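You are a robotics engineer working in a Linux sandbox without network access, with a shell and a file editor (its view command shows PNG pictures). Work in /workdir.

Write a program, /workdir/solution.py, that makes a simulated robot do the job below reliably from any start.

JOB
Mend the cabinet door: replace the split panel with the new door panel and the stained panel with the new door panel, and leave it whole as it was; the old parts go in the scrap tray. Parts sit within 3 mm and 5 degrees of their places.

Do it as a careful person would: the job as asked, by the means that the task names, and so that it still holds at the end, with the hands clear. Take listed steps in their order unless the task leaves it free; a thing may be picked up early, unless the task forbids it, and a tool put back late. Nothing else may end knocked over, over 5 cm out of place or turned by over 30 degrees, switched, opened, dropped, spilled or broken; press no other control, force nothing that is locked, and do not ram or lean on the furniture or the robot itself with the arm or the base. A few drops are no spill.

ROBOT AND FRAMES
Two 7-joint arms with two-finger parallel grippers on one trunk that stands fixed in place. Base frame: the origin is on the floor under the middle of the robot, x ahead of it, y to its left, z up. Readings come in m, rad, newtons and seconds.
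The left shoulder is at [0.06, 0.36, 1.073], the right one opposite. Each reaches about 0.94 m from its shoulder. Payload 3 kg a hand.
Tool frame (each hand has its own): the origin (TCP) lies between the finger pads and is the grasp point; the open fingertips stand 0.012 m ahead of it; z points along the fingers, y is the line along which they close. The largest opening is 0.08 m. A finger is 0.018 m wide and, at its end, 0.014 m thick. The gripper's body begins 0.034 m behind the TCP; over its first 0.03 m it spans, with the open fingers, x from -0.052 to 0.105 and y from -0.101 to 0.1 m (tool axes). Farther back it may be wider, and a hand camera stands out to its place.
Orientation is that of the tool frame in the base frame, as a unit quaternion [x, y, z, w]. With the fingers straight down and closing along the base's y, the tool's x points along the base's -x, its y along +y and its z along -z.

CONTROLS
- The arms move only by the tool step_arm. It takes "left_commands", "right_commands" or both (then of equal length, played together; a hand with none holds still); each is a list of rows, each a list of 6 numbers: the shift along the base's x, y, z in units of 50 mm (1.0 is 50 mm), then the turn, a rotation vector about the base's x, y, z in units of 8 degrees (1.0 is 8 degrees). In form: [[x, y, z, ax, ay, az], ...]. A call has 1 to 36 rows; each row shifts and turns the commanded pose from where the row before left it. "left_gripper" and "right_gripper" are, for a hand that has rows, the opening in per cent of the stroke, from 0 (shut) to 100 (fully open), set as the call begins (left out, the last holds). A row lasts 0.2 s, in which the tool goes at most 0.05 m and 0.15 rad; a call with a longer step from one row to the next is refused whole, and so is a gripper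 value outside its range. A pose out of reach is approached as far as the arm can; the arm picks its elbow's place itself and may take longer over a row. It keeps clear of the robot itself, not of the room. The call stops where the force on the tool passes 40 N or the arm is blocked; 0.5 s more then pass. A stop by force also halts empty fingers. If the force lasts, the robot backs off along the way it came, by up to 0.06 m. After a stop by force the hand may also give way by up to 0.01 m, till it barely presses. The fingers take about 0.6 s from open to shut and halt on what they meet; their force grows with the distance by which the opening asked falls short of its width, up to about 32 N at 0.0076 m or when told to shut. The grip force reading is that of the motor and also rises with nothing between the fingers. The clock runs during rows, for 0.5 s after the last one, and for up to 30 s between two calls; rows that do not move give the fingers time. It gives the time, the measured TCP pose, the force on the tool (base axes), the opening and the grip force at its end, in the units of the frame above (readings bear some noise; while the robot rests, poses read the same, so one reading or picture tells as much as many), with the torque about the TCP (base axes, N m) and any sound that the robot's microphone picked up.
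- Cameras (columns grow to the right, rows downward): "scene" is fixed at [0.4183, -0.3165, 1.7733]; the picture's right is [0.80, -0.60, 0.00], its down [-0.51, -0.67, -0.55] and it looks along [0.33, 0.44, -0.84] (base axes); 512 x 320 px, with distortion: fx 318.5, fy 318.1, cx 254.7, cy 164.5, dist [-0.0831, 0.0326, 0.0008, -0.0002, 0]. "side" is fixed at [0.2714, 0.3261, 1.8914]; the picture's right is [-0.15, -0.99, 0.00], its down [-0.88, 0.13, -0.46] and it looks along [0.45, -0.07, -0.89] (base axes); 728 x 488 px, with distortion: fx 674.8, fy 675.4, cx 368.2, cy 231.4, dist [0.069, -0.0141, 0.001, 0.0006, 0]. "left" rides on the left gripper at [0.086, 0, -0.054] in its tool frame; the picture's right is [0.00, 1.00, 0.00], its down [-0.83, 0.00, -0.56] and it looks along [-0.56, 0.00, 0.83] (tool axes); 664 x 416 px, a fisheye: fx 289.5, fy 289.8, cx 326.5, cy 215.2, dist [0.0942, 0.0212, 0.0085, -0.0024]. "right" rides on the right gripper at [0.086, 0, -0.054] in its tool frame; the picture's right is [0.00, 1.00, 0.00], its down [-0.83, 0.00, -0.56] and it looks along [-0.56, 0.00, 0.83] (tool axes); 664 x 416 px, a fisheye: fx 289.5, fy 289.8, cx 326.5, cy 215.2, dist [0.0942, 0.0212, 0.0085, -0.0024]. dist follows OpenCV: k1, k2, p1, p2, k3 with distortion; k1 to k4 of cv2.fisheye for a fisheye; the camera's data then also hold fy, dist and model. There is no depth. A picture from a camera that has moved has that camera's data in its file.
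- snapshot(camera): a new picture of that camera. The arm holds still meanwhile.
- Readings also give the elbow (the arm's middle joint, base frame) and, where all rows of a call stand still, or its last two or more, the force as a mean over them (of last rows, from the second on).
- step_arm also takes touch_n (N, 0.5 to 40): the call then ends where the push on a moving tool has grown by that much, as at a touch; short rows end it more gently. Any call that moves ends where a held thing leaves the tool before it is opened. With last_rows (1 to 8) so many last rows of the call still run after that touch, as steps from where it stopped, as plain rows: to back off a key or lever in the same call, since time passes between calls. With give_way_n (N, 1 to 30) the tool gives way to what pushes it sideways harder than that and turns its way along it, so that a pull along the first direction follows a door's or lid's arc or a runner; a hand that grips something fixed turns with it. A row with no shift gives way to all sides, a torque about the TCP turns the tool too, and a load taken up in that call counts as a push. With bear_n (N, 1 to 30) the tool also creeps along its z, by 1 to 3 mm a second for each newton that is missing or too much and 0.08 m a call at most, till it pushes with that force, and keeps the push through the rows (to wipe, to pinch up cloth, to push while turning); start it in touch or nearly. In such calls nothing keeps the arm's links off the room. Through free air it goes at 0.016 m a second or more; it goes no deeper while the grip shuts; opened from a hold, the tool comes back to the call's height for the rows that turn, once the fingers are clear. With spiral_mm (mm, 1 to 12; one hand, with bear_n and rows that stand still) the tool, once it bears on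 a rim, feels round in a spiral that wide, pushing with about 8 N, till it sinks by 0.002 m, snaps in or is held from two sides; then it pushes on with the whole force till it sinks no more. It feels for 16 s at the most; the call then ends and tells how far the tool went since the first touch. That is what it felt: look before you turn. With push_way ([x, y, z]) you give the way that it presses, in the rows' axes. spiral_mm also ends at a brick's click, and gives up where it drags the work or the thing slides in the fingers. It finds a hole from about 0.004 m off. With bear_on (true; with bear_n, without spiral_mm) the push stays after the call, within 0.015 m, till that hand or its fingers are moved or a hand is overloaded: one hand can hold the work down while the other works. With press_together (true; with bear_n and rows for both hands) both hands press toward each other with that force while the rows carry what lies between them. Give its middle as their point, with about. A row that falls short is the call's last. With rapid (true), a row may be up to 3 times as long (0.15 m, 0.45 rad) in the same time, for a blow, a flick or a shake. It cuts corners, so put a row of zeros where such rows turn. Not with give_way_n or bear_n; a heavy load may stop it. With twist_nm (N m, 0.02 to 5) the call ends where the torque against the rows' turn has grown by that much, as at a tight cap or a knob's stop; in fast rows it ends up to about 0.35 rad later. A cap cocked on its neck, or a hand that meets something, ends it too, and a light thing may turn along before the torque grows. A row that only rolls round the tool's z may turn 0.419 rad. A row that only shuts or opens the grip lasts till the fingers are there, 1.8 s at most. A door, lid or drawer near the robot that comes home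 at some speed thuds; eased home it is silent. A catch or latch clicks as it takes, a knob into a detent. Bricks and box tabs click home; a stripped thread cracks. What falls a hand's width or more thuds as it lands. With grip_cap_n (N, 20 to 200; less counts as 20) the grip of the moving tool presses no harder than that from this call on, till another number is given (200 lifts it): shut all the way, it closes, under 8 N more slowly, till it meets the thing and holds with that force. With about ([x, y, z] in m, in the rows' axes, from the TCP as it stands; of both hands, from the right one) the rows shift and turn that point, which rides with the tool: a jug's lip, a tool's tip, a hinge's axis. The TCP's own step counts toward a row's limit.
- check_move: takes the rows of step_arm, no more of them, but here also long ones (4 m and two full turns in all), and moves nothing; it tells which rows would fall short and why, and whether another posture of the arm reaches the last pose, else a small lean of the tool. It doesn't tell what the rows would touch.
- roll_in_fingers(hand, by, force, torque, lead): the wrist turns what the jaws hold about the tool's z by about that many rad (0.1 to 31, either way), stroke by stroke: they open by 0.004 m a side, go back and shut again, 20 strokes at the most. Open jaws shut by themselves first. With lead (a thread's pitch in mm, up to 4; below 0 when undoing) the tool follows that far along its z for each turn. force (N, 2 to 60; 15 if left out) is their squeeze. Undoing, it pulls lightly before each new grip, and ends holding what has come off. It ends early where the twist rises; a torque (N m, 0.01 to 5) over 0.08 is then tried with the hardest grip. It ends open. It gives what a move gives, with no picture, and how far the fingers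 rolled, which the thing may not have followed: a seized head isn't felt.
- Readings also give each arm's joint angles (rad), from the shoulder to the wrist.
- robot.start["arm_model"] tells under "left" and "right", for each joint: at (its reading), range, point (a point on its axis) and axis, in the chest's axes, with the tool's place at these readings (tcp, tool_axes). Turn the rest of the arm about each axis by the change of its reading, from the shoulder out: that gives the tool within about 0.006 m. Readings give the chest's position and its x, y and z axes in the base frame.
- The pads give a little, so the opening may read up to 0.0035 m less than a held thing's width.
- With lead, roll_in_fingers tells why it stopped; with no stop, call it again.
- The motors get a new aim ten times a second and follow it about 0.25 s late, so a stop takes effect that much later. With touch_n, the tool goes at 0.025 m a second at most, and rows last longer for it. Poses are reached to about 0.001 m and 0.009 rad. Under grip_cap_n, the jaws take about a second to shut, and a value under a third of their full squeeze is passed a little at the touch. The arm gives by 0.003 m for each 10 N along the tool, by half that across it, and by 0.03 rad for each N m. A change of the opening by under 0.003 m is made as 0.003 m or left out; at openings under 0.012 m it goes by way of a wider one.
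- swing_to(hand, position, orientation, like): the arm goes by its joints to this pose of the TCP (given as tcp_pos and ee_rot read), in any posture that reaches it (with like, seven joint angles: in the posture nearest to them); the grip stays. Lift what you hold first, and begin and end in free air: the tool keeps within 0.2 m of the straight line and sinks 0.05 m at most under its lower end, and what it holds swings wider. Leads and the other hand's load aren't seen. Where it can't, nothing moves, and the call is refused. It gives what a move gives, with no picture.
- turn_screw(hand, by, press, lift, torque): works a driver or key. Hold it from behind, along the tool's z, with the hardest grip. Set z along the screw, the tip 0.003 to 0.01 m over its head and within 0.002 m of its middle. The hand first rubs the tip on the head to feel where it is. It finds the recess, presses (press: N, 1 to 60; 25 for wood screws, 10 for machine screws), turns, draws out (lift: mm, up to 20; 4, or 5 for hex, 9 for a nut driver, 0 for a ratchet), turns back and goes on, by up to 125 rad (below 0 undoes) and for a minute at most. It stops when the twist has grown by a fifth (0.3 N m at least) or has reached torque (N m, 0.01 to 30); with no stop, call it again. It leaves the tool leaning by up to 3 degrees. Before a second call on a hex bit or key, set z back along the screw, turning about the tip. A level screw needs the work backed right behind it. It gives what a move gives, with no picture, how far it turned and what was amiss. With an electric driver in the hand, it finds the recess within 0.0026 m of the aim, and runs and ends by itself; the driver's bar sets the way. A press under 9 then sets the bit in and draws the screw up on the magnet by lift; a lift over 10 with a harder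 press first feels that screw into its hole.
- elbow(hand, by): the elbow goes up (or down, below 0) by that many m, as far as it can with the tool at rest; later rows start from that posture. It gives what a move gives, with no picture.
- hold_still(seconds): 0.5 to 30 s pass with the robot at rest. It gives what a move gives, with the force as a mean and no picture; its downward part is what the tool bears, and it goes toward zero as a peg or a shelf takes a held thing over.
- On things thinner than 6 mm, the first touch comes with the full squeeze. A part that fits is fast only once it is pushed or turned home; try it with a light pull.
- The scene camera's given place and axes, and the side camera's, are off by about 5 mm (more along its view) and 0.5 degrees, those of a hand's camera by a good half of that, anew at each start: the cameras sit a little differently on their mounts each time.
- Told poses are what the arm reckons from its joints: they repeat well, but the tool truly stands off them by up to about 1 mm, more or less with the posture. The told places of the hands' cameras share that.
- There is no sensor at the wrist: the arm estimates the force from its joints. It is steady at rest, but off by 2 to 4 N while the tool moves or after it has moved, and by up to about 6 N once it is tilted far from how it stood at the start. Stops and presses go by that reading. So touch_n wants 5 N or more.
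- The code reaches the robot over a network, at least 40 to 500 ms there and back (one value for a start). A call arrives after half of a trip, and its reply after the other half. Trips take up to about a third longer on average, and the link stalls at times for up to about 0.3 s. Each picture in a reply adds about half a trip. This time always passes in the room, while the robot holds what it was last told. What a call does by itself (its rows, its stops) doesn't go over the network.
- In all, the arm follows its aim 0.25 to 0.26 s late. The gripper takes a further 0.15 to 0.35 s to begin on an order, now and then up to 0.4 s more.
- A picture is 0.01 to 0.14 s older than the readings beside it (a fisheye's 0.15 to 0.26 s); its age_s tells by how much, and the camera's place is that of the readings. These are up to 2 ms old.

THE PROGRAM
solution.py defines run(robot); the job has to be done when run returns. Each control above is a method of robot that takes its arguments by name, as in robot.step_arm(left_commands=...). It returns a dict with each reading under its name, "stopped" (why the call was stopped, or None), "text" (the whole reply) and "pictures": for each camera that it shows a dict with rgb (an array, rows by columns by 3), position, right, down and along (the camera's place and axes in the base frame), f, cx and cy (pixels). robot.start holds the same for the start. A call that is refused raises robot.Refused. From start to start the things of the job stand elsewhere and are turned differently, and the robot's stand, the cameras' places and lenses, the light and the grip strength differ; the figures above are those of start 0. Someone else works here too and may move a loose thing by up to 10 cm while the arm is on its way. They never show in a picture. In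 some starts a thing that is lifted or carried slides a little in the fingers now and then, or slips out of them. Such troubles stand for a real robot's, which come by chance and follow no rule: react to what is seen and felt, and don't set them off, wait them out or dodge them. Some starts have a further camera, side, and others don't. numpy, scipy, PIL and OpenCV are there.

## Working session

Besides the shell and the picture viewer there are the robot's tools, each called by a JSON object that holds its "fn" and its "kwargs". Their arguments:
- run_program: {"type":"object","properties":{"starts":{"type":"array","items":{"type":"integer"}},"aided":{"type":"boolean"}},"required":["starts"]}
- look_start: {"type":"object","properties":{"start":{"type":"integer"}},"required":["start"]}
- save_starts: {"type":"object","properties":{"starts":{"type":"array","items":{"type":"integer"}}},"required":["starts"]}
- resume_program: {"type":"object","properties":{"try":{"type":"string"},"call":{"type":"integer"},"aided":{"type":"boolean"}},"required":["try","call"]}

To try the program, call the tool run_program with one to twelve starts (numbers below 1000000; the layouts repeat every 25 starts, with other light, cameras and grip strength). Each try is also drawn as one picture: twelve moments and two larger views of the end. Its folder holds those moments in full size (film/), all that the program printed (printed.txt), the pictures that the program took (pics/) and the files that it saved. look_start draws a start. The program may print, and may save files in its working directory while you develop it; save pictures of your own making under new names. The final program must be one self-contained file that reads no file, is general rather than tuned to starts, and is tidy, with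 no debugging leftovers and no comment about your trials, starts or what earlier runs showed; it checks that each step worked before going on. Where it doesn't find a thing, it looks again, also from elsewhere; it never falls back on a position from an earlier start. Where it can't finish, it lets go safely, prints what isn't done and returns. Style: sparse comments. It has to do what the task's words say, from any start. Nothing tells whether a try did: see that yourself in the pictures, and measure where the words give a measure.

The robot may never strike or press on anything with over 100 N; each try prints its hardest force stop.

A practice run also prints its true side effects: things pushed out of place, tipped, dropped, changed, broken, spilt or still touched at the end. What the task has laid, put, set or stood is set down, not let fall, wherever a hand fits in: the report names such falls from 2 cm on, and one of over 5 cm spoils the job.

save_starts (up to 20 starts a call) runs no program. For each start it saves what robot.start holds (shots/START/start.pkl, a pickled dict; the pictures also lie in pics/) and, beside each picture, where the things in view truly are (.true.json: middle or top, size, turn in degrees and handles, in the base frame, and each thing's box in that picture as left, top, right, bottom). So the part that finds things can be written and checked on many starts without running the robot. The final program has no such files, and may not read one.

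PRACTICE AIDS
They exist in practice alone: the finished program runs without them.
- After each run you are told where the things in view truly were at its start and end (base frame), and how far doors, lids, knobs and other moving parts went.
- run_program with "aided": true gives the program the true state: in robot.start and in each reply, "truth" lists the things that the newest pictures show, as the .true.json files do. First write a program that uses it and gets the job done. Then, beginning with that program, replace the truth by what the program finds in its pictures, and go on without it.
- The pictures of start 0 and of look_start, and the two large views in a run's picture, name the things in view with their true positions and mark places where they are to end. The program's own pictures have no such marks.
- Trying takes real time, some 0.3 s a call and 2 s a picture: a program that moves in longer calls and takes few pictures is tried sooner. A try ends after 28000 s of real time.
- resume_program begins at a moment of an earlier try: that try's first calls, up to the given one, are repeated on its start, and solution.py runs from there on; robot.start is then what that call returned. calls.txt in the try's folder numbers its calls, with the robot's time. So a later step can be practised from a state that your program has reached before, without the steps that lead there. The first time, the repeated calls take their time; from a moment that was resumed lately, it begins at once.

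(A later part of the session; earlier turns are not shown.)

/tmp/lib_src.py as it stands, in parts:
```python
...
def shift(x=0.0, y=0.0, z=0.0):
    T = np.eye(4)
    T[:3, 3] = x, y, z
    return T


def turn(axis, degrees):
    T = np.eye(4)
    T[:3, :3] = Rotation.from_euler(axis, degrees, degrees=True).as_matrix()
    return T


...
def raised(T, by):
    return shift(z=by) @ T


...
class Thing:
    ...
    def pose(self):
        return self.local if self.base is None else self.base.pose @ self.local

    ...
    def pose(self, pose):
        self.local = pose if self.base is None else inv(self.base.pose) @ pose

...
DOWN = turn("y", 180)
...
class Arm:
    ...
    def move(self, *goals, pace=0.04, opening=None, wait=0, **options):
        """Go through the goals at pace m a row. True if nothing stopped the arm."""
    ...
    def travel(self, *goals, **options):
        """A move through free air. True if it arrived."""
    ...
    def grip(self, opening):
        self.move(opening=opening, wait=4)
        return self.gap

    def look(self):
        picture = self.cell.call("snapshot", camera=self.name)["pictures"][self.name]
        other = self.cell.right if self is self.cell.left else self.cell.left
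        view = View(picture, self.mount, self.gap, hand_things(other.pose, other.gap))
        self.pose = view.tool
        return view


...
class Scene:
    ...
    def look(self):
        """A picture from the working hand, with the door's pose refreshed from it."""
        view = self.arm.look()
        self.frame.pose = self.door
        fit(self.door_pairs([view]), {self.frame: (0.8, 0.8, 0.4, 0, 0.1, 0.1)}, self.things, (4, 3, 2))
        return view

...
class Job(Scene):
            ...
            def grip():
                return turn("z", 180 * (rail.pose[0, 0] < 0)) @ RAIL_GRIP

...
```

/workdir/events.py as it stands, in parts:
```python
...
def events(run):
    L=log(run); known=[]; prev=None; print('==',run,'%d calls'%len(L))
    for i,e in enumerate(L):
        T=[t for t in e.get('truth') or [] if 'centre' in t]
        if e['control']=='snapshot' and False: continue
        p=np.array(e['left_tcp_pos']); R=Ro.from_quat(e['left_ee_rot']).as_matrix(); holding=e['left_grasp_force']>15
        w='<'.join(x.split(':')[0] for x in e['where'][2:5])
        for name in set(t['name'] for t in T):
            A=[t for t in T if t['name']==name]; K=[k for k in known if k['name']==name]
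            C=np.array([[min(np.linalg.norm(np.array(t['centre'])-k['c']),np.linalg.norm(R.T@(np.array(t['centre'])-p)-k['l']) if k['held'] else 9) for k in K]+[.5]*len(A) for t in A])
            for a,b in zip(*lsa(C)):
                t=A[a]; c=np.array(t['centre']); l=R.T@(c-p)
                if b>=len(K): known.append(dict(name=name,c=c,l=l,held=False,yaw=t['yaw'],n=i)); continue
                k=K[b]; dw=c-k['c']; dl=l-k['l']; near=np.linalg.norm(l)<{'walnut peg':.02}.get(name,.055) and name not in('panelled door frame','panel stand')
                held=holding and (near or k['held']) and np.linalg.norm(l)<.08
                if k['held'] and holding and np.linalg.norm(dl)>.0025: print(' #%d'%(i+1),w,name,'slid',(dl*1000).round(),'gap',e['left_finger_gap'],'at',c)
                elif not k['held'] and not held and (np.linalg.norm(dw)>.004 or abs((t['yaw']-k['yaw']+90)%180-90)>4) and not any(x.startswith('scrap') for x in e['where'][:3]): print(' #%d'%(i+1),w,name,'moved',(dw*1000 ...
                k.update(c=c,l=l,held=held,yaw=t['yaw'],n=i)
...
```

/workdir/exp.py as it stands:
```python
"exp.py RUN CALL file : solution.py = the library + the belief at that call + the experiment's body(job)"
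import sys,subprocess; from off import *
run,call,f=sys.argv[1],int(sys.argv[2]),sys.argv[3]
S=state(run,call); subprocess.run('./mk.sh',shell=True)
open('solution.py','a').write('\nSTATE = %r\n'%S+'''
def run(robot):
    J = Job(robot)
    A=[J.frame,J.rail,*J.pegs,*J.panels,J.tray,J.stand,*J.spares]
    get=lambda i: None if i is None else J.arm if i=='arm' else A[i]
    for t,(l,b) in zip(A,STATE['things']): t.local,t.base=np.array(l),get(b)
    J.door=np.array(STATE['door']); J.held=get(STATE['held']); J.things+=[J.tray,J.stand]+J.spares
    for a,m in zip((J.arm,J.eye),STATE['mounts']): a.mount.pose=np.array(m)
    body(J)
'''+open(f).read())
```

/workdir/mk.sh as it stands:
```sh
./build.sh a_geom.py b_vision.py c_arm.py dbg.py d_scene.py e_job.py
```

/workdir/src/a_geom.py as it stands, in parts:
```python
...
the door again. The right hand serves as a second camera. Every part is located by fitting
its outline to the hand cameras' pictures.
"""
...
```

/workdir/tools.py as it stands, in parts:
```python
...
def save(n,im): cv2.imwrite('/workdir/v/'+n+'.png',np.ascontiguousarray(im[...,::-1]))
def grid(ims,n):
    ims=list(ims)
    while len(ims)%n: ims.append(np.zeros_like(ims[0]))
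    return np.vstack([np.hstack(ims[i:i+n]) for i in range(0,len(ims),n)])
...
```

```bash
cd /workdir
grep -n "scrap\|fit_panel" runs/016_start4/log.txt | sed -n '14,22p' | cut -c1-120; for s in 7 8 9; do grep -A9 "^gauge" runs/016_start$s/log.txt | tail -40 | grep "fit_peg\|^peg\|snap" | grep -v "travel\|grip:" | cut -c1-135; done; grep -h "rail y\|feed short\|MISS" runs/016_start[789]/log.txt | tr '\n' ';'
```

```text
59:#64 148s scrap:966<persist:835<mend:1090 l [0.7562, -0.0707, 0.8273] F [0.3, -0.8, -1.4] g 0.0801
60:#65 153s scrap:967<persist:835<mend:1090 l [0.7226, -0.0744, 0.7888] F [-0.5, -0.8, -0.4] g 0.0801
61:#66 155s travel:553<scrap:969<persist:835 l [0.7228, -0.0742, 0.8784] F [-2.5, -0.1, -1.1] g 0.0801
64:#70 164s travel:553<grasp:850<fit_panel:1014 l [0.6279, 0.5322, 0.8665] F [0.4, -0.2, 0.9] g 0.0337
65:#71 167s grasp:851<fit_panel:1014<persist:835 l [0.6318, 0.5382, 0.8374] F [0.5, -1.2, 2.0] g 0.0337
66:#72 169s grip:568<grasp:851<fit_panel:1014 l [0.6318, 0.5382, 0.8373] F [0.6, -1.5, 2.0] g 0.0116
67:#73 171s shove:860<fit_panel:1015<persist:835 l [0.6322, 0.5389, 0.8887] F [-0.9, 0.6, -1.4] g 0.0116
73:#79 184s travel:553<fit_panel:1021<persist:835 l [0.711, 0.3459, 1.0272] F [-1.0, 0.0, -0.1] g 0.0116
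74:#80 191s shove:860<fit_panel:1022<persist:835 l [0.7107, 0.3456, 0.9934] F [-0.8, 0.5, -2.7] g 0.0116
#156 441s grasp:851<fit_peg:1056<persist:835 l [0.6168, 0.4079, 0.7528] F [0.3, 1.7, 3.6] g 0.036
#158 445s shove:860<fit_peg:1057<persist:835 l [0.6164, 0.4076, 0.7726] F [1.5, 1.3, 0.3] g 0.0134
#162 456s shove:860<fit_peg:1065<persist:835 l [0.6778, 0.448, 0.916] F [-6.2, 0.9, 3.4] g 0.0134
peg depth -9.1
#163 459s shove:860<fit_peg:1073<persist:835 l [0.6878, 0.4479, 0.915] F [-21.1, -1.9, 6.2] g 0.0134
snap False
#164 461s shove:860<fit_peg:1075<persist:835 l [0.6867, 0.4476, 0.9149] F [-1.0, 2.3, 0.8] g 0.0134
peg home [-5.  0.  0.  0.  0.  0.]
#181 511s shove:860<fit_peg:1065<persist:835 l [0.6757, 0.13, 0.9168] F [-1.2, 0.8, 1.8] g 0.0134
peg depth -9.1
#182 514s shove:860<fit_peg:1073<persist:835 l [0.6878, 0.13, 0.9158] F [-15.6, 1.9, 1.3] g 0.0134 heard: snap
snap True
#183 515s shove:860<fit_peg:1075<persist:835 l [0.6868, 0.13, 0.9158] F [-1.5, 0.2, 1.1] g 0.0134
peg home [ 0.1  0.  -0.  -0.  -0.  -0. ]
#163 451s grasp:851<fit_peg:1056<persist:835 l [0.6157, 0.3583, 0.7525] F [2.8, -1.3, 0.1] g 0.0358
#165 455s shove:860<fit_peg:1057<persist:835 l [0.6154, 0.3588, 0.772] F [0.9, -0.6, 0.5] g 0.0134
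#169 466s shove:860<fit_peg:1065<persist:835 l [0.676, 0.3995, 0.917] F [-4.4, -0.9, 0.3] g 0.0134
peg depth -9.3
#170 469s shove:860<fit_peg:1073<persist:835 l [0.6889, 0.3998, 0.9159] F [-14.4, 0.3, 1.4] g 0.0134 heard: snap
snap True
#171 470s shove:860<fit_peg:1075<persist:835 l [0.6879, 0.3998, 0.9158] F [0.2, -1.3, 0.2] g 0.0134
peg home [ 0.1  0.   0.   0.  -0.   0. ]
#184 500s shove:860<fit_peg:1065<persist:835 l [0.6756, 0.082, 0.9176] F [-3.0, -0.6, 2.1] g 0.0134
peg depth -9.5
#185 503s shove:860<fit_peg:1073<persist:835 l [0.6872, 0.0818, 0.9162] F [-17.2, 2.7, 3.2] g 0.0134
snap False
#186 504s shove:860<fit_peg:1075<persist:835 l [0.6871, 0.0819, 0.9162] F [1.2, -1.6, 0.8] g 0.0134
peg home [-4.2  0.   0.   0.   0.   0. ]
#153 361s grasp:851<fit_peg:1056<persist:835 l [0.6158, 0.3645, 0.7521] F [0.8, -1.2, 0.3] g 0.036
#155 364s shove:860<fit_peg:1057<persist:835 l [0.6148, 0.3646, 0.7717] F [1.0, 0.1, 0.5] g 0.0136
#159 373s shove:860<fit_peg:1065<persist:835 l [0.6771, 0.398, 0.9151] F [-2.2, 0.7, 2.6] g 0.0136
peg depth -9.5
#160 376s shove:860<fit_peg:1073<persist:835 l [0.6892, 0.3982, 0.9145] F [-15.7, 0.2, 5.8] g 0.0136
snap False
#161 377s shove:860<fit_peg:1075<persist:835 l [0.6881, 0.3981, 0.9143] F [-0.8, -0.8, 0.5] g 0.0136
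peg home [-1.1  0.   0.  -0.  -0.   0. ]
#174 402s shove:860<fit_peg:1065<persist:835 l [0.6789, 0.0807, 0.9157] F [-2.3, 3.3, 2.5] g 0.0136
peg depth -8.2
#175 404s shove:860<fit_peg:1073<persist:835 l [0.6894, 0.0807, 0.916] F [-17.4, 4.2, 3.7] g 0.0136 heard: snap
snap True
#176 406s shove:860<fit_peg:1075<persist:835 l [0.6886, 0.0806, 0.9156] F [0.4, 0.1, -0.6] g 0.0136
peg home [ 0.3  0.   0.   0.   0.  -0. ]
feed short 2.2;MISS fit_panel the part caught on its way in;feed short 1.5;feed short 1.6;rail y -1.2;feed short -0.4;feed short 1.2;feed short 2.0;MISS fit_panel the part caught on its way in;feed short 2.1;MISS fit_panel the part caught on its way in;feed short 1.4;rail y -1.9;feed short -0.8;feed short 1.9;feed short 2.2;MISS fit_panel the part caught on its way in;feed short 1.9;rail y -1.6;feed short 0.3;
```

```bash
cd /workdir && cat > ex/flat1.py <<'E'
def body(J):
    arm = J.arm
    out = lambda *a: print(*a, file=open('out.txt', 'a'))
    def truth():
        t = [t for t in arm.cell.reply['truth'] if t['name'] == 'split panel'][0]
        return t['centre'], t['yaw']
    arm.travel(shift(0.76, -0.085, 0.87) @ turn('z', 8) @ DOWN, opening=0.08); arm.look()
    for opening, off in (0.076, 0), (0.08, 0.0055), (0.066, 0):
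        c, yaw = truth()
        P = shift(c[0], c[1], 0.746) @ turn('z', (yaw + 180) % 180 - 90) @ shift(0, off, 0)
        arm.travel(P @ shift(z=0.035) @ DOWN, opening=opening, pace=0.02); arm.look()
        ok = arm.move(P @ shift(z=0.018) @ DOWN, pace=0.001, touch_n=7)
        out(opening, off, 'touch', ok, arm.pose[:3, 3], arm.force, truth())
        arm.grip(0); arm.move(wait=2); out('  closed', arm.gap, arm.pose[:3, 3], arm.force, truth()); arm.look()
        z = arm.aim
        arm.move(raised(z, 0.03), pace=0.005, wait=3); out('  lifted', arm.gap, arm.force, truth()); arm.look()
        arm.move(raised(z, 0.001), pace=0.003, touch_n=8); arm.grip(0.08); arm.move(raised(z, 0.03)); arm.look()
E
python3 exp.py 016_start4 67 ex/flat1.py
```

```text
replay ended Stop(67)
```

{"fn": "resume_program", "kwargs": {"try": "016_start4", "call": 67, "aided": true}}

```text
start 4: the program ran to its end; ended at 249 s after 50 calls; force stops 0; side effects: none; picture: runs/017_start4/film.png
truly, at the start (base frame, m): door rail middle [0.71, 0.24, 0.911], turned -90.0 degrees; door panel middle [0.631, 0.537, 0.802], turned -119.0 degrees; door panel middle [0.684, 0.509, 0.802], turned -119.0 degrees; door panel middle [0.71, 0.139, 0.841], turned -90.0 degrees; walnut peg middle [0.7, 0.399, 0.911], turned -90.0 degrees; walnut peg middle [0.7, 0.081, 0.911], turned -90.0 degrees; split panel middle [0.71, 0.341, 0.841], turned -90.0 degrees; stained panel middle [0.71, 0.24, 0.841], turned -90.0 degrees; scrap tray inside top [0.745, -0.09, 0.746], turned -82.0 degrees
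truly, at the end (base frame, m): door rail middle [0.588, 0.241, 0.761], turned -90.0 degrees; door panel middle [0.631, 0.537, 0.802], turned -119.0 degrees; door panel middle [0.684, 0.509, 0.802], turned -119.0 degrees; door panel middle [0.71, 0.139, 0.841], turned -90.0 degrees; walnut peg middle [0.631, 0.364, 0.747], turned -90.0 degrees; walnut peg middle [0.629, 0.118, 0.747], turned -89.0 degrees; split panel middle [0.772, -0.085, 0.752], turned 98.0 degrees; stained panel middle [0.71, 0.24, 0.841], turned -90.0 degrees; scrap tray inside top [0.745, -0.09, 0.746], turned -82.0 degrees; scrap tray middle [0.745, -0.09, 0.757], turned -82.0 degrees; leaflet middle [0.991, -0.071, 0.873], turned -89.0 degrees; panelled door frame middle [0.71, 0.241, 0.842], turned -90.0 degrees
```

```bash
cd /workdir && sed 's/  */ /g' runs/017_start4/out.txt | cut -c1-330; cat > pics.py <<'E'
"pics.py RUN n... [crop x0,y0,x1,y1]: the k-th snapshots of a run"
import sys; from off import *
L=log(sys.argv[1]); S=[(i+1,e) for i,e in enumerate(L) if e['control']=='snapshot']
crop=[int(x) for x in sys.argv[-1].split(',')] if ',' in sys.argv[-1] else None
ks=[a for a in sys.argv[2:] if ',' not in a]; ims=[]
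for k in ks:
    n,e=[s for s in S if s[0]==int(k[1:])][0] if k[0]=='#' else S[int(k)]
    im=np.ascontiguousarray(list(e['pictures'].values())[0]['rgb'][::-1,::-1])
    if crop: im=cv2.resize(im[crop[1]:crop[3],crop[0]:crop[2]],None,fx=2,fy=2,interpolation=cv2.INTER_CUBIC)
    cv2.putText(im,'#%d'%n,(5,20),0,.6,(255,255,0),2); ims.append(im)
save('a',grid(ims,2 if len(ims)<5 else 3))
E
python3 pics.py 017_start4 2 3 6 7 140,40,520,280
```

```text
0.076 0 touch True [ 0.7453 -0.0727 0.8011] [-1.6 -0.5 2.5] ([0.772, -0.085, 0.752], 98.0)
 closed 0.0 [ 0.7451 -0.073 0.8011] [-1.7 -0.6 2.6] ([0.772, -0.085, 0.752], 98.0)
 lifted 0.0 [-0.1 -1.3 1.5] ([0.772, -0.085, 0.752], 98.0)
0.08 0.0055 touch True [ 0.7473 -0.067 0.7846] [ 0.2 -0.5 0.2] ([0.772, -0.085, 0.752], 98.0)
 closed 0.0 [ 0.7473 -0.067 0.7846] [ 0.1 -0.6 0.2] ([0.772, -0.085, 0.752], 98.0)
 lifted 0.0 [0.3 0.8 0.9] ([0.772, -0.085, 0.752], 98.0)
0.066 0 touch True [ 0.7455 -0.0711 0.7961] [ 0.4 -2.2 0.2] ([0.772, -0.085, 0.752], 98.0)
 closed 0.0 [ 0.7456 -0.0711 0.7962] [ 0.4 -2.2 0.2] ([0.772, -0.085, 0.752], 98.0)
 lifted 0.0 [ 0.1 -1.7 -3.5] ([0.772, -0.085, 0.752], 98.0)
```

View /workdir/v/a.png

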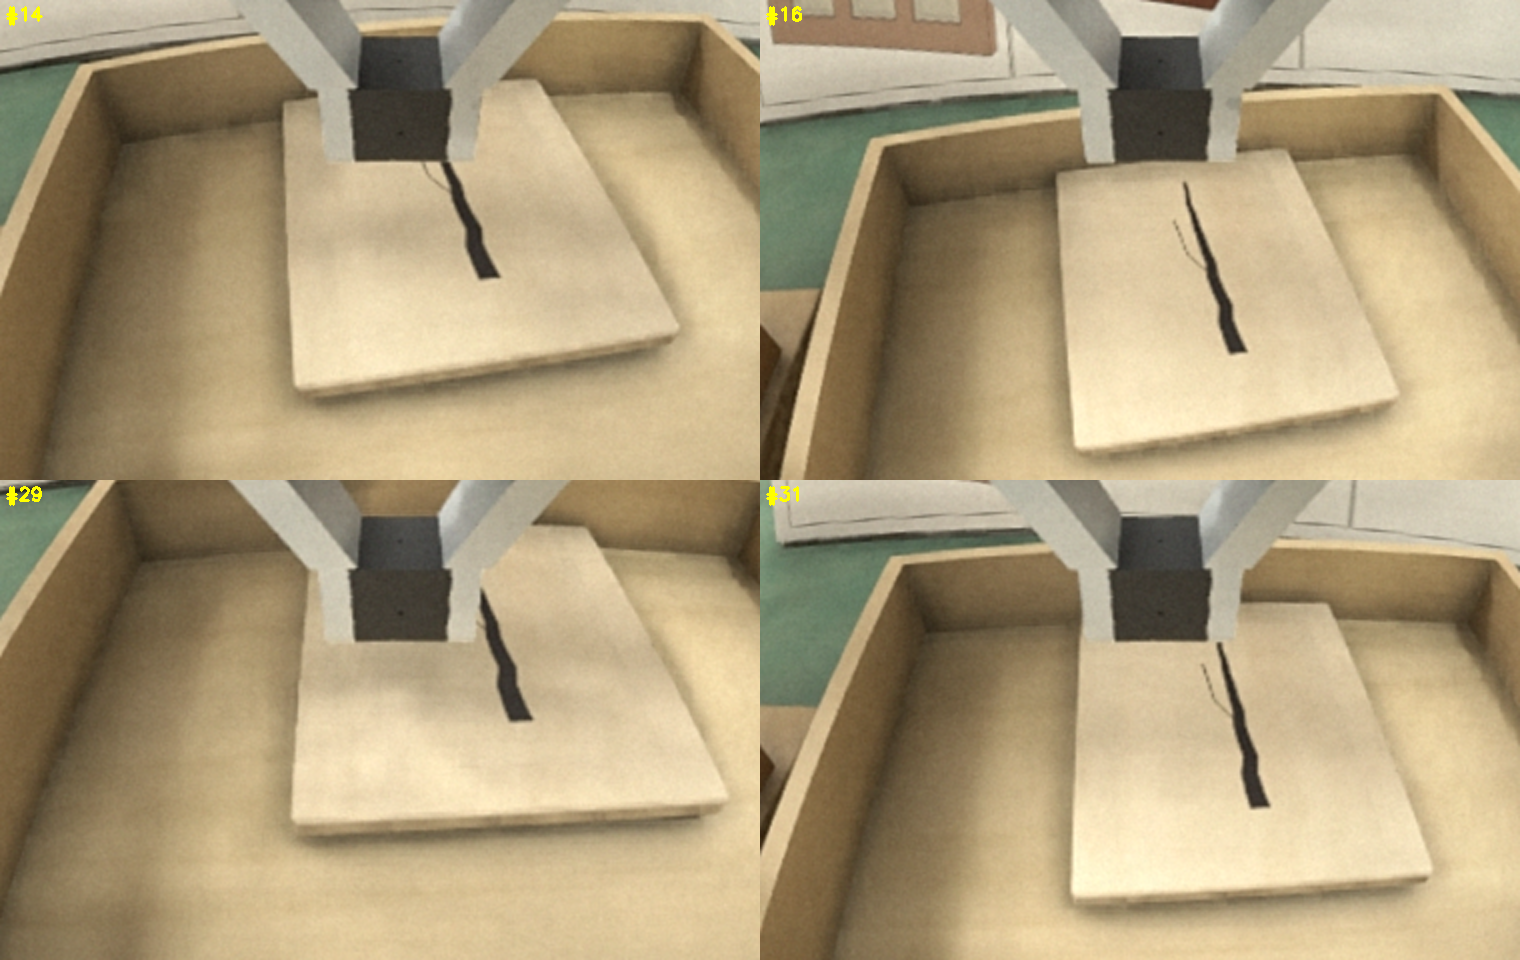

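```bash
cd /workdir && grep -n "scrap:94[345]" runs/013_start2/log.txt | head -3 | cut -c1-100; sed -i "s/shift(0.76, -0.085, 0.87) @ turn('z', 8)/shift(0.72, -0.045, 0.87) @ turn('z', -19)/" ex/flat1.py; python3 exp.py 013_start2 69 ex/flat1.py
```

```text
61:#68 161s scrap:943<persist:816<mend:1040 l [0.6871, -0.0139, 0.7866] F [0.5, -1.2, -0.2] g 0.0799
62:#69 163s travel:546<scrap:945<persist:816 l [0.6875, -0.014, 0.876] F [-0.1, -0.8, -0.1] g 0.0799
96:#105 252s scrap:943<persist:816<mend:1040 l [0.67, -0.0737, 0.7997] F [1.2, -1.2, 1.7] g 0.0799
replay ended Stop(69)
```

{"fn": "resume_program", "kwargs": {"try": "013_start2", "call": 69, "aided": true}}

```text
start 2: the program ran to its end; ended at 229 s after 38 calls; force stops 0; side effects: none; picture: runs/018_start2/film.png
truly, at the start (base frame, m): door rail middle [0.71, 0.29, 0.911], turned -90.0 degrees; door panel middle [0.688, 0.573, 0.802], turned -105.0 degrees; door panel middle [0.746, 0.557, 0.802], turned -105.0 degrees; door panel middle [0.71, 0.189, 0.841], turned -90.0 degrees; walnut peg middle [0.7, 0.449, 0.911], turned -90.0 degrees; walnut peg middle [0.7, 0.131, 0.911], turned -90.0 degrees; split panel middle [0.71, 0.391, 0.841], turned -90.0 degrees; stained panel middle [0.71, 0.29, 0.841], turned -90.0 degrees; scrap tray inside top [0.702, -0.037, 0.746], turned -107.0 degrees; scrap tray middle [0.702, -0.037, 0.757], turned -107.0 degrees; panelled door frame middle [0.71, 0.29, 0.842], turned -90.0 degrees; leaflet middle [0.958, -0.017, 0.873], turned -90.0 degrees
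truly, at the end (base frame, m): door rail middle [0.588, 0.29, 0.761], turned -90.0 degrees; door panel middle [0.688, 0.573, 0.802], turned -105.0 degrees; door panel middle [0.746, 0.557, 0.802], turned -105.0 degrees; door panel middle [0.71, 0.189, 0.841], turned -90.0 degrees; walnut peg middle [0.629, 0.413, 0.747], turned -90.0 degrees; walnut peg middle [0.629, 0.174, 0.747], turned -90.0 degrees; split panel middle [0.719, -0.074, 0.752], turned 72.0 degrees; stained panel middle [0.71, 0.29, 0.841], turned -90.0 degrees; scrap tray inside top [0.702, -0.037, 0.746], turned -107.0 degrees; scrap tray middle [0.702, -0.037, 0.757], turned -107.0 degrees; leaflet middle [0.958, -0.017, 0.873], turned -90.0 degrees; panelled door frame middle [0.71, 0.29, 0.842], turned -90.0 degrees
```

```bash
cd /workdir && sed 's/  */ /g' runs/018_start2/out.txt | cut -c1-330; python3 pics.py 018_start2 2 3 6 7 140,40,520,280
```

```text
0.076 0 touch False [ 0.7265 -0.044 0.7662] [-1.8 0.9 1.5] ([0.726, -0.044, 0.752], 71.0)
 closed 0.0 [ 0.7262 -0.0438 0.7691] [0.2 0.2 4.8] ([0.72, -0.063, 0.752], 71.0)
 lifted 0.0 [-0.5 -1. 0.2] ([0.72, -0.063, 0.752], 71.0)
0.08 0.0055 touch True [ 0.7208 -0.0581 0.7647] [-2.5 -0.2 3.3] ([0.72, -0.064, 0.754], 71.0)
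 closed 0.0 [ 0.7219 -0.0583 0.7691] [ 0.1 -1.8 10. ] ([0.717, -0.078, 0.752], 72.0)
 lifted 0.0 [-1.2 -0.2 -1.2] ([0.716, -0.077, 0.752], 72.0)
0.066 0 touch True [ 0.7168 -0.0762 0.7658] [-0.6 -0.1 3.8] ([0.717, -0.076, 0.752], 72.0)
 closed 0.0 [ 0.7166 -0.0775 0.769 ] [-1.7 -1. 9.5] ([0.719, -0.075, 0.752], 72.0)
 lifted 0.0 [-0.2 0.3 -0.6] ([0.718, -0.074, 0.752], 72.0)
```

```bash
cd /workdir && cat mk.sh build.sh && wc -l src/*.py && cat src/a_geom.py
```

```text
./build.sh a_geom.py b_vision.py c_arm.py dbg.py d_scene.py e_job.py
#!/bin/bash
# build.sh part... : concatenate src parts into solution.py
cd /workdir/src; cat "$@" > ../solution.py; python3 -m py_compile ../solution.py
  233 src/a_geom.py
  255 src/b_vision.py
  101 src/c_arm.py
  195 src/d_scene.py
   30 src/dbg.py
  290 src/e_job.py
   15 src/t_survey.py
 1119 total
"""Mend the panelled cabinet door.

The left arm draws the pegs, lifts the top rail off, swaps the damaged panels and closes
the door again. The right hand serves as a second camera. Every part is located by fitting
its outline to the hand cameras' pictures.
"""
from itertools import product

import cv2
import numpy as np
from scipy.spatial import ConvexHull
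from scipy.spatial.transform import Rotation


class Trouble(Exception):
    """A step that cannot be carried out."""


class Miss(Trouble):
    """A step that went wrong and may be tried again."""


# ---------------------------------------------------------------- geometry

def shift(x=0.0, y=0.0, z=0.0):
    T = np.eye(4)
    T[:3, 3] = x, y, z
    return T


def turn(axis, degrees):
    T = np.eye(4)
    T[:3, :3] = Rotation.from_euler(axis, degrees, degrees=True).as_matrix()
    return T


def nudge(six):
    T = shift(*six[:3])
    T[:3, :3] = Rotation.from_rotvec(six[3:]).as_matrix()
    return T


def six_of(T):
    return np.r_[T[:3, 3], Rotation.from_matrix(T[:3, :3]).as_rotvec()]


def carry(T, points):
    return np.asarray(points, float) @ T[:3, :3].T + T[:3, 3]


def unit(v):
    return v / (np.linalg.norm(v, axis=-1, keepdims=True) + 1e-12)


def heading(T):
    return np.degrees(np.arctan2(T[1, 0], T[0, 0]))


def level(T):
    return shift(*T[:3, 3]) @ turn("z", heading(T))


def raised(T, by):
    return shift(z=by) @ T


def blend(A, B, share):
    T = A @ nudge(np.r_[0, 0, 0, share * six_of(inv(A) @ B)[3:]])
    T[:3, 3] += share * (B[:3, 3] - A[:3, 3])
    return T


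def apart(A, B):
    """Distance in m and angle in degrees between two poses."""
    d = six_of(inv(A) @ B)
    return np.linalg.norm(d[:3]), np.degrees(np.linalg.norm(d[3:]))


def wiggle(start, goal, first, second):
    """Poses from start to goal, three times round an ellipse with the two given half axes."""
    turns = np.linspace(0, 6 * np.pi, 23)[1:-1]
    return [shift(*np.cos(a) * np.array(first) + np.sin(a) * np.array(second)) @ blend(start, goal, a / (6 * np.pi))
            for a in turns] + [goal]


def lattice(*axes):
    return np.array(list(product(*[np.atleast_1d(a) for a in axes])), float)


inv = np.linalg.inv


class Solid:
    """A convex body of one colour."""

    def __init__(self, corners, colour, spacing=0.004):
        self.corners, self.colour = np.asarray(corners, float), colour
        hull = ConvexHull(self.corners)
        self.planes = np.unique(hull.equations.round(7), axis=0)
        self.middle = self.corners.mean(0)
        self.radius = np.linalg.norm(self.corners - self.middle, axis=1).max()
        rows = []
        for i, others in enumerate(hull.neighbors):
            for j in others[others > i]:
                m, n = hull.equations[[i, j], :3]
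                if m @ n < 0.9999:
                    a, b = self.corners[np.intersect1d(hull.simplices[i], hull.simplices[j])]
                    count = int(np.ceil(np.linalg.norm(b - a) / spacing))
                    rows += [[a + (b - a) * (k + 0.5) / count, unit(b - a), m, n] for k in range(count)]
        self.edges = np.array(rows)

    def outside(self, points):
        return (points @ self.planes[:, :3].T + self.planes[:, 3]).max(-1)

    def hit(self, origin, rays):
        slope = rays @ self.planes[:, :3].T
        t = -(self.planes[:, :3] @ origin + self.planes[:, 3]) / np.where(slope == 0, 1e-12, slope)
        enter = np.where(slope < 0, t, 0).max(1)
        return np.where((0 < enter) & (enter < np.where(slope >= 0, t, np.inf).min(1)), enter, np.inf)


def box(x, y, z, colour, spacing=0.004):
    spans = [(-s, s) if np.isscalar(s) else s for s in (x, y, z)]
    return Solid(lattice(*spans), colour, spacing)


def lathe(profile, colour):
    angles = np.arange(12) * np.pi / 6 + np.pi / 12
    return Solid([(x, r * np.cos(a), r * np.sin(a)) for x, r in profile for a in angles], colour, 0.002)


class Thing:
    """Solids at a pose, which follows the base that they rest on."""

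    def __init__(self, solids, local, base=None):
        self.solids, self.local, self.base = solids, local, base

    @property
    def pose(self):
        return self.local if self.base is None else self.base.pose @ self.local

    @pose.setter
    def pose(self, pose):
        self.local = pose if self.base is None else inv(self.base.pose) @ pose

    def rest_on(self, base):
        self.base, self.pose = base, self.pose

    def points(self):
        return carry(self.pose, np.concatenate([s.edges[:, 0] for s in self.solids]))

    def clearance(self, points):
        local = carry(inv(self.pose), points)
        return min(s.outside(local).min() for s in self.solids)


def room(movers, things):
    """The narrowest gap between two groups of things, up to 5 cm."""
    least = 0.05
    for a, b in product(movers, things):
        into_b = inv(b.pose) @ a.pose
        for s, t in product(a.solids, b.solids):
            if t.outside(carry(into_b, s.middle)) - s.radius < least and s.outside(carry(inv(into_b), t.middle)) - t.radius < least:
                least = min(least, t.outside(carry(into_b, s.edges[:, 0])).min(),
                            s.outside(carry(inv(into_b), t.edges[:, 0])).min())
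    return least


# The parts' own axes: x through the door (away from the robot), y along it, z up.
SIDES = (1, -1)
PITCH = 0.1013
TABLE_Z = -0.102
RAIL_SEAT = shift(z=0.069)
PANEL_SEATS = [shift(0, k * PITCH, -0.0005) for k in (1, 0, -1)]
PEG_SEATS = [shift(-0.0105, s * 0.159, 0.069) for s in SIDES]
PANEL_HALF = np.array([0.006, 0.043, 0.0545])
PEG_REST = 0.0074

CHEEKS = [(0.0035, 0.0105), (-0.0105, -0.0035)]
FRAME = ([box(c, (s * 0.138, s * 0.18), (-0.09, 0.0893), "red") for c in CHEEKS for s in SIDES]
         + [box(c, (s * 0.0367, s * 0.0647), (-0.048, 0.0473), "red") for c in CHEEKS for s in SIDES]
         + [box(c, 0.138, (-0.09, -0.048), "red") for c in CHEEKS]
         + [box(0.0035, (s * 0.145, s * 0.18), (-0.09, 0.048), "red") for s in SIDES]
         + [box(0.0033, (s * 0.0437, s * 0.0577), (-0.054, 0.0533), "red") for s in SIDES]
         + [box(0.0035, 0.145, (-0.09, -0.055), "red")])
JIG = ([box(0.052, 0.2, (TABLE_Z, -0.09), "jig", 0.01)]
       + [box(0.048, (s * 0.095, s * 0.2), (-0.09, -0.06), "jig", 0.01) for s in SIDES])
RAIL = ([box(0.0105, 0.138, 0.0205, "red")]
        + [box(0.0033, (s * 0.145, s * 0.18), 0.0205, "red", 0.003) for s in SIDES]
        + [box(0.0033, 0.145, (-0.014, 0.0205), "red")])
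PANEL = [box(0.003, 0.043, 0.0545, "pale", 0.003),
         Solid(np.r_[lattice((-0.003, 0.003), (-0.036, 0.036), (-0.0475, 0.0475)),
                     lattice((-0.006, 0.006), (-0.03, 0.03), (-0.0415, 0.0415))], "pale")]
PEG = [lathe([(-0.0195, 0.0044), (-0.0155, 0.0077), (-0.0007, 0.0077), (0, 0.007)], "brown"),
       lathe([(0, 0.004), (0.0185, 0.004), (0.0205, 0.003)], "brown")]
STAND = [box(x, 0.055, (0, 0.048), "tan") for x in ((-0.055, -0.037), 0.023, (0.037, 0.055))]
STAND_SEATS = [shift(x, 0, 0.0625) for x in (-0.03, 0.03)]
TRAY = ([box((s * 0.082, s * 0.09), 0.108, (0, 0.035), "tray") for s in SIDES]
        + [box(0.09, (s * 0.1, s * 0.108), (0, 0.035), "tray") for s in SIDES]
        + [box(0.09, 0.108, (0, 0.006), "tray")])
TRAY_FLOOR = 0.006

PAD_X, PAD_Z = (-0.0095, 0.0085), (-0.0045, 0.0104)
FINGERS = [[box(PAD_X, (0, s * 0.0092), PAD_Z, "black", 0.002),
            box(PAD_X, (s * 0.0092, s * 0.0145), PAD_Z, "metal"),
            Solid(np.r_[lattice(PAD_X, (s * 0.0092, s * 0.0145), PAD_Z[0]),
                        lattice((-0.0125, 0.0125), (s * 0.018, s * 0.03), -0.034)], "metal")] for s in SIDES]
PALM = [box(0.026, 0.102, (-0.105, -0.034), "metal", 0.008),
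        box((-0.052, -0.026), 0.02, (-0.085, -0.044), "metal", 0.008),
        box((0.074, 0.107), 0.014, (-0.085, -0.045), "metal", 0.008),
        box((0.026, 0.074), 0.008, (-0.1, -0.066), "metal", 0.008),
        box(0.048, 0.048, (-0.26, -0.1), "metal", 0.01)]
DOWN = turn("y", 180)
CAMERA = shift(0.0862, 0, -0.0541) @ turn("y", -34.25) @ turn("z", 90)


def hand_things(tool, gap):
    return [Thing(f, tool @ shift(y=s * gap / 2)) for f, s in zip(FINGERS, SIDES)] + [Thing(PALM, tool)]


def cast(origin, rays, things):
    """Range and colour of the first solid that each ray meets."""
    ranges, colours = np.full(len(rays), np.inf), np.full(len(rays), "", "U8")
    for thing in things:
        back = inv(thing.pose)
        start, local = carry(back, origin), rays @ back[:3, :3].T
        for solid in thing.solids:
            towards = solid.middle - start
            near = np.flatnonzero(towards @ towards - (local @ towards) ** 2 < solid.radius ** 2)
            t = solid.hit(start, local[near])
            first = t < ranges[near]
            ranges[near[first]], colours[near[first]] = t[first], solid.colour
    return ranges, colours
```

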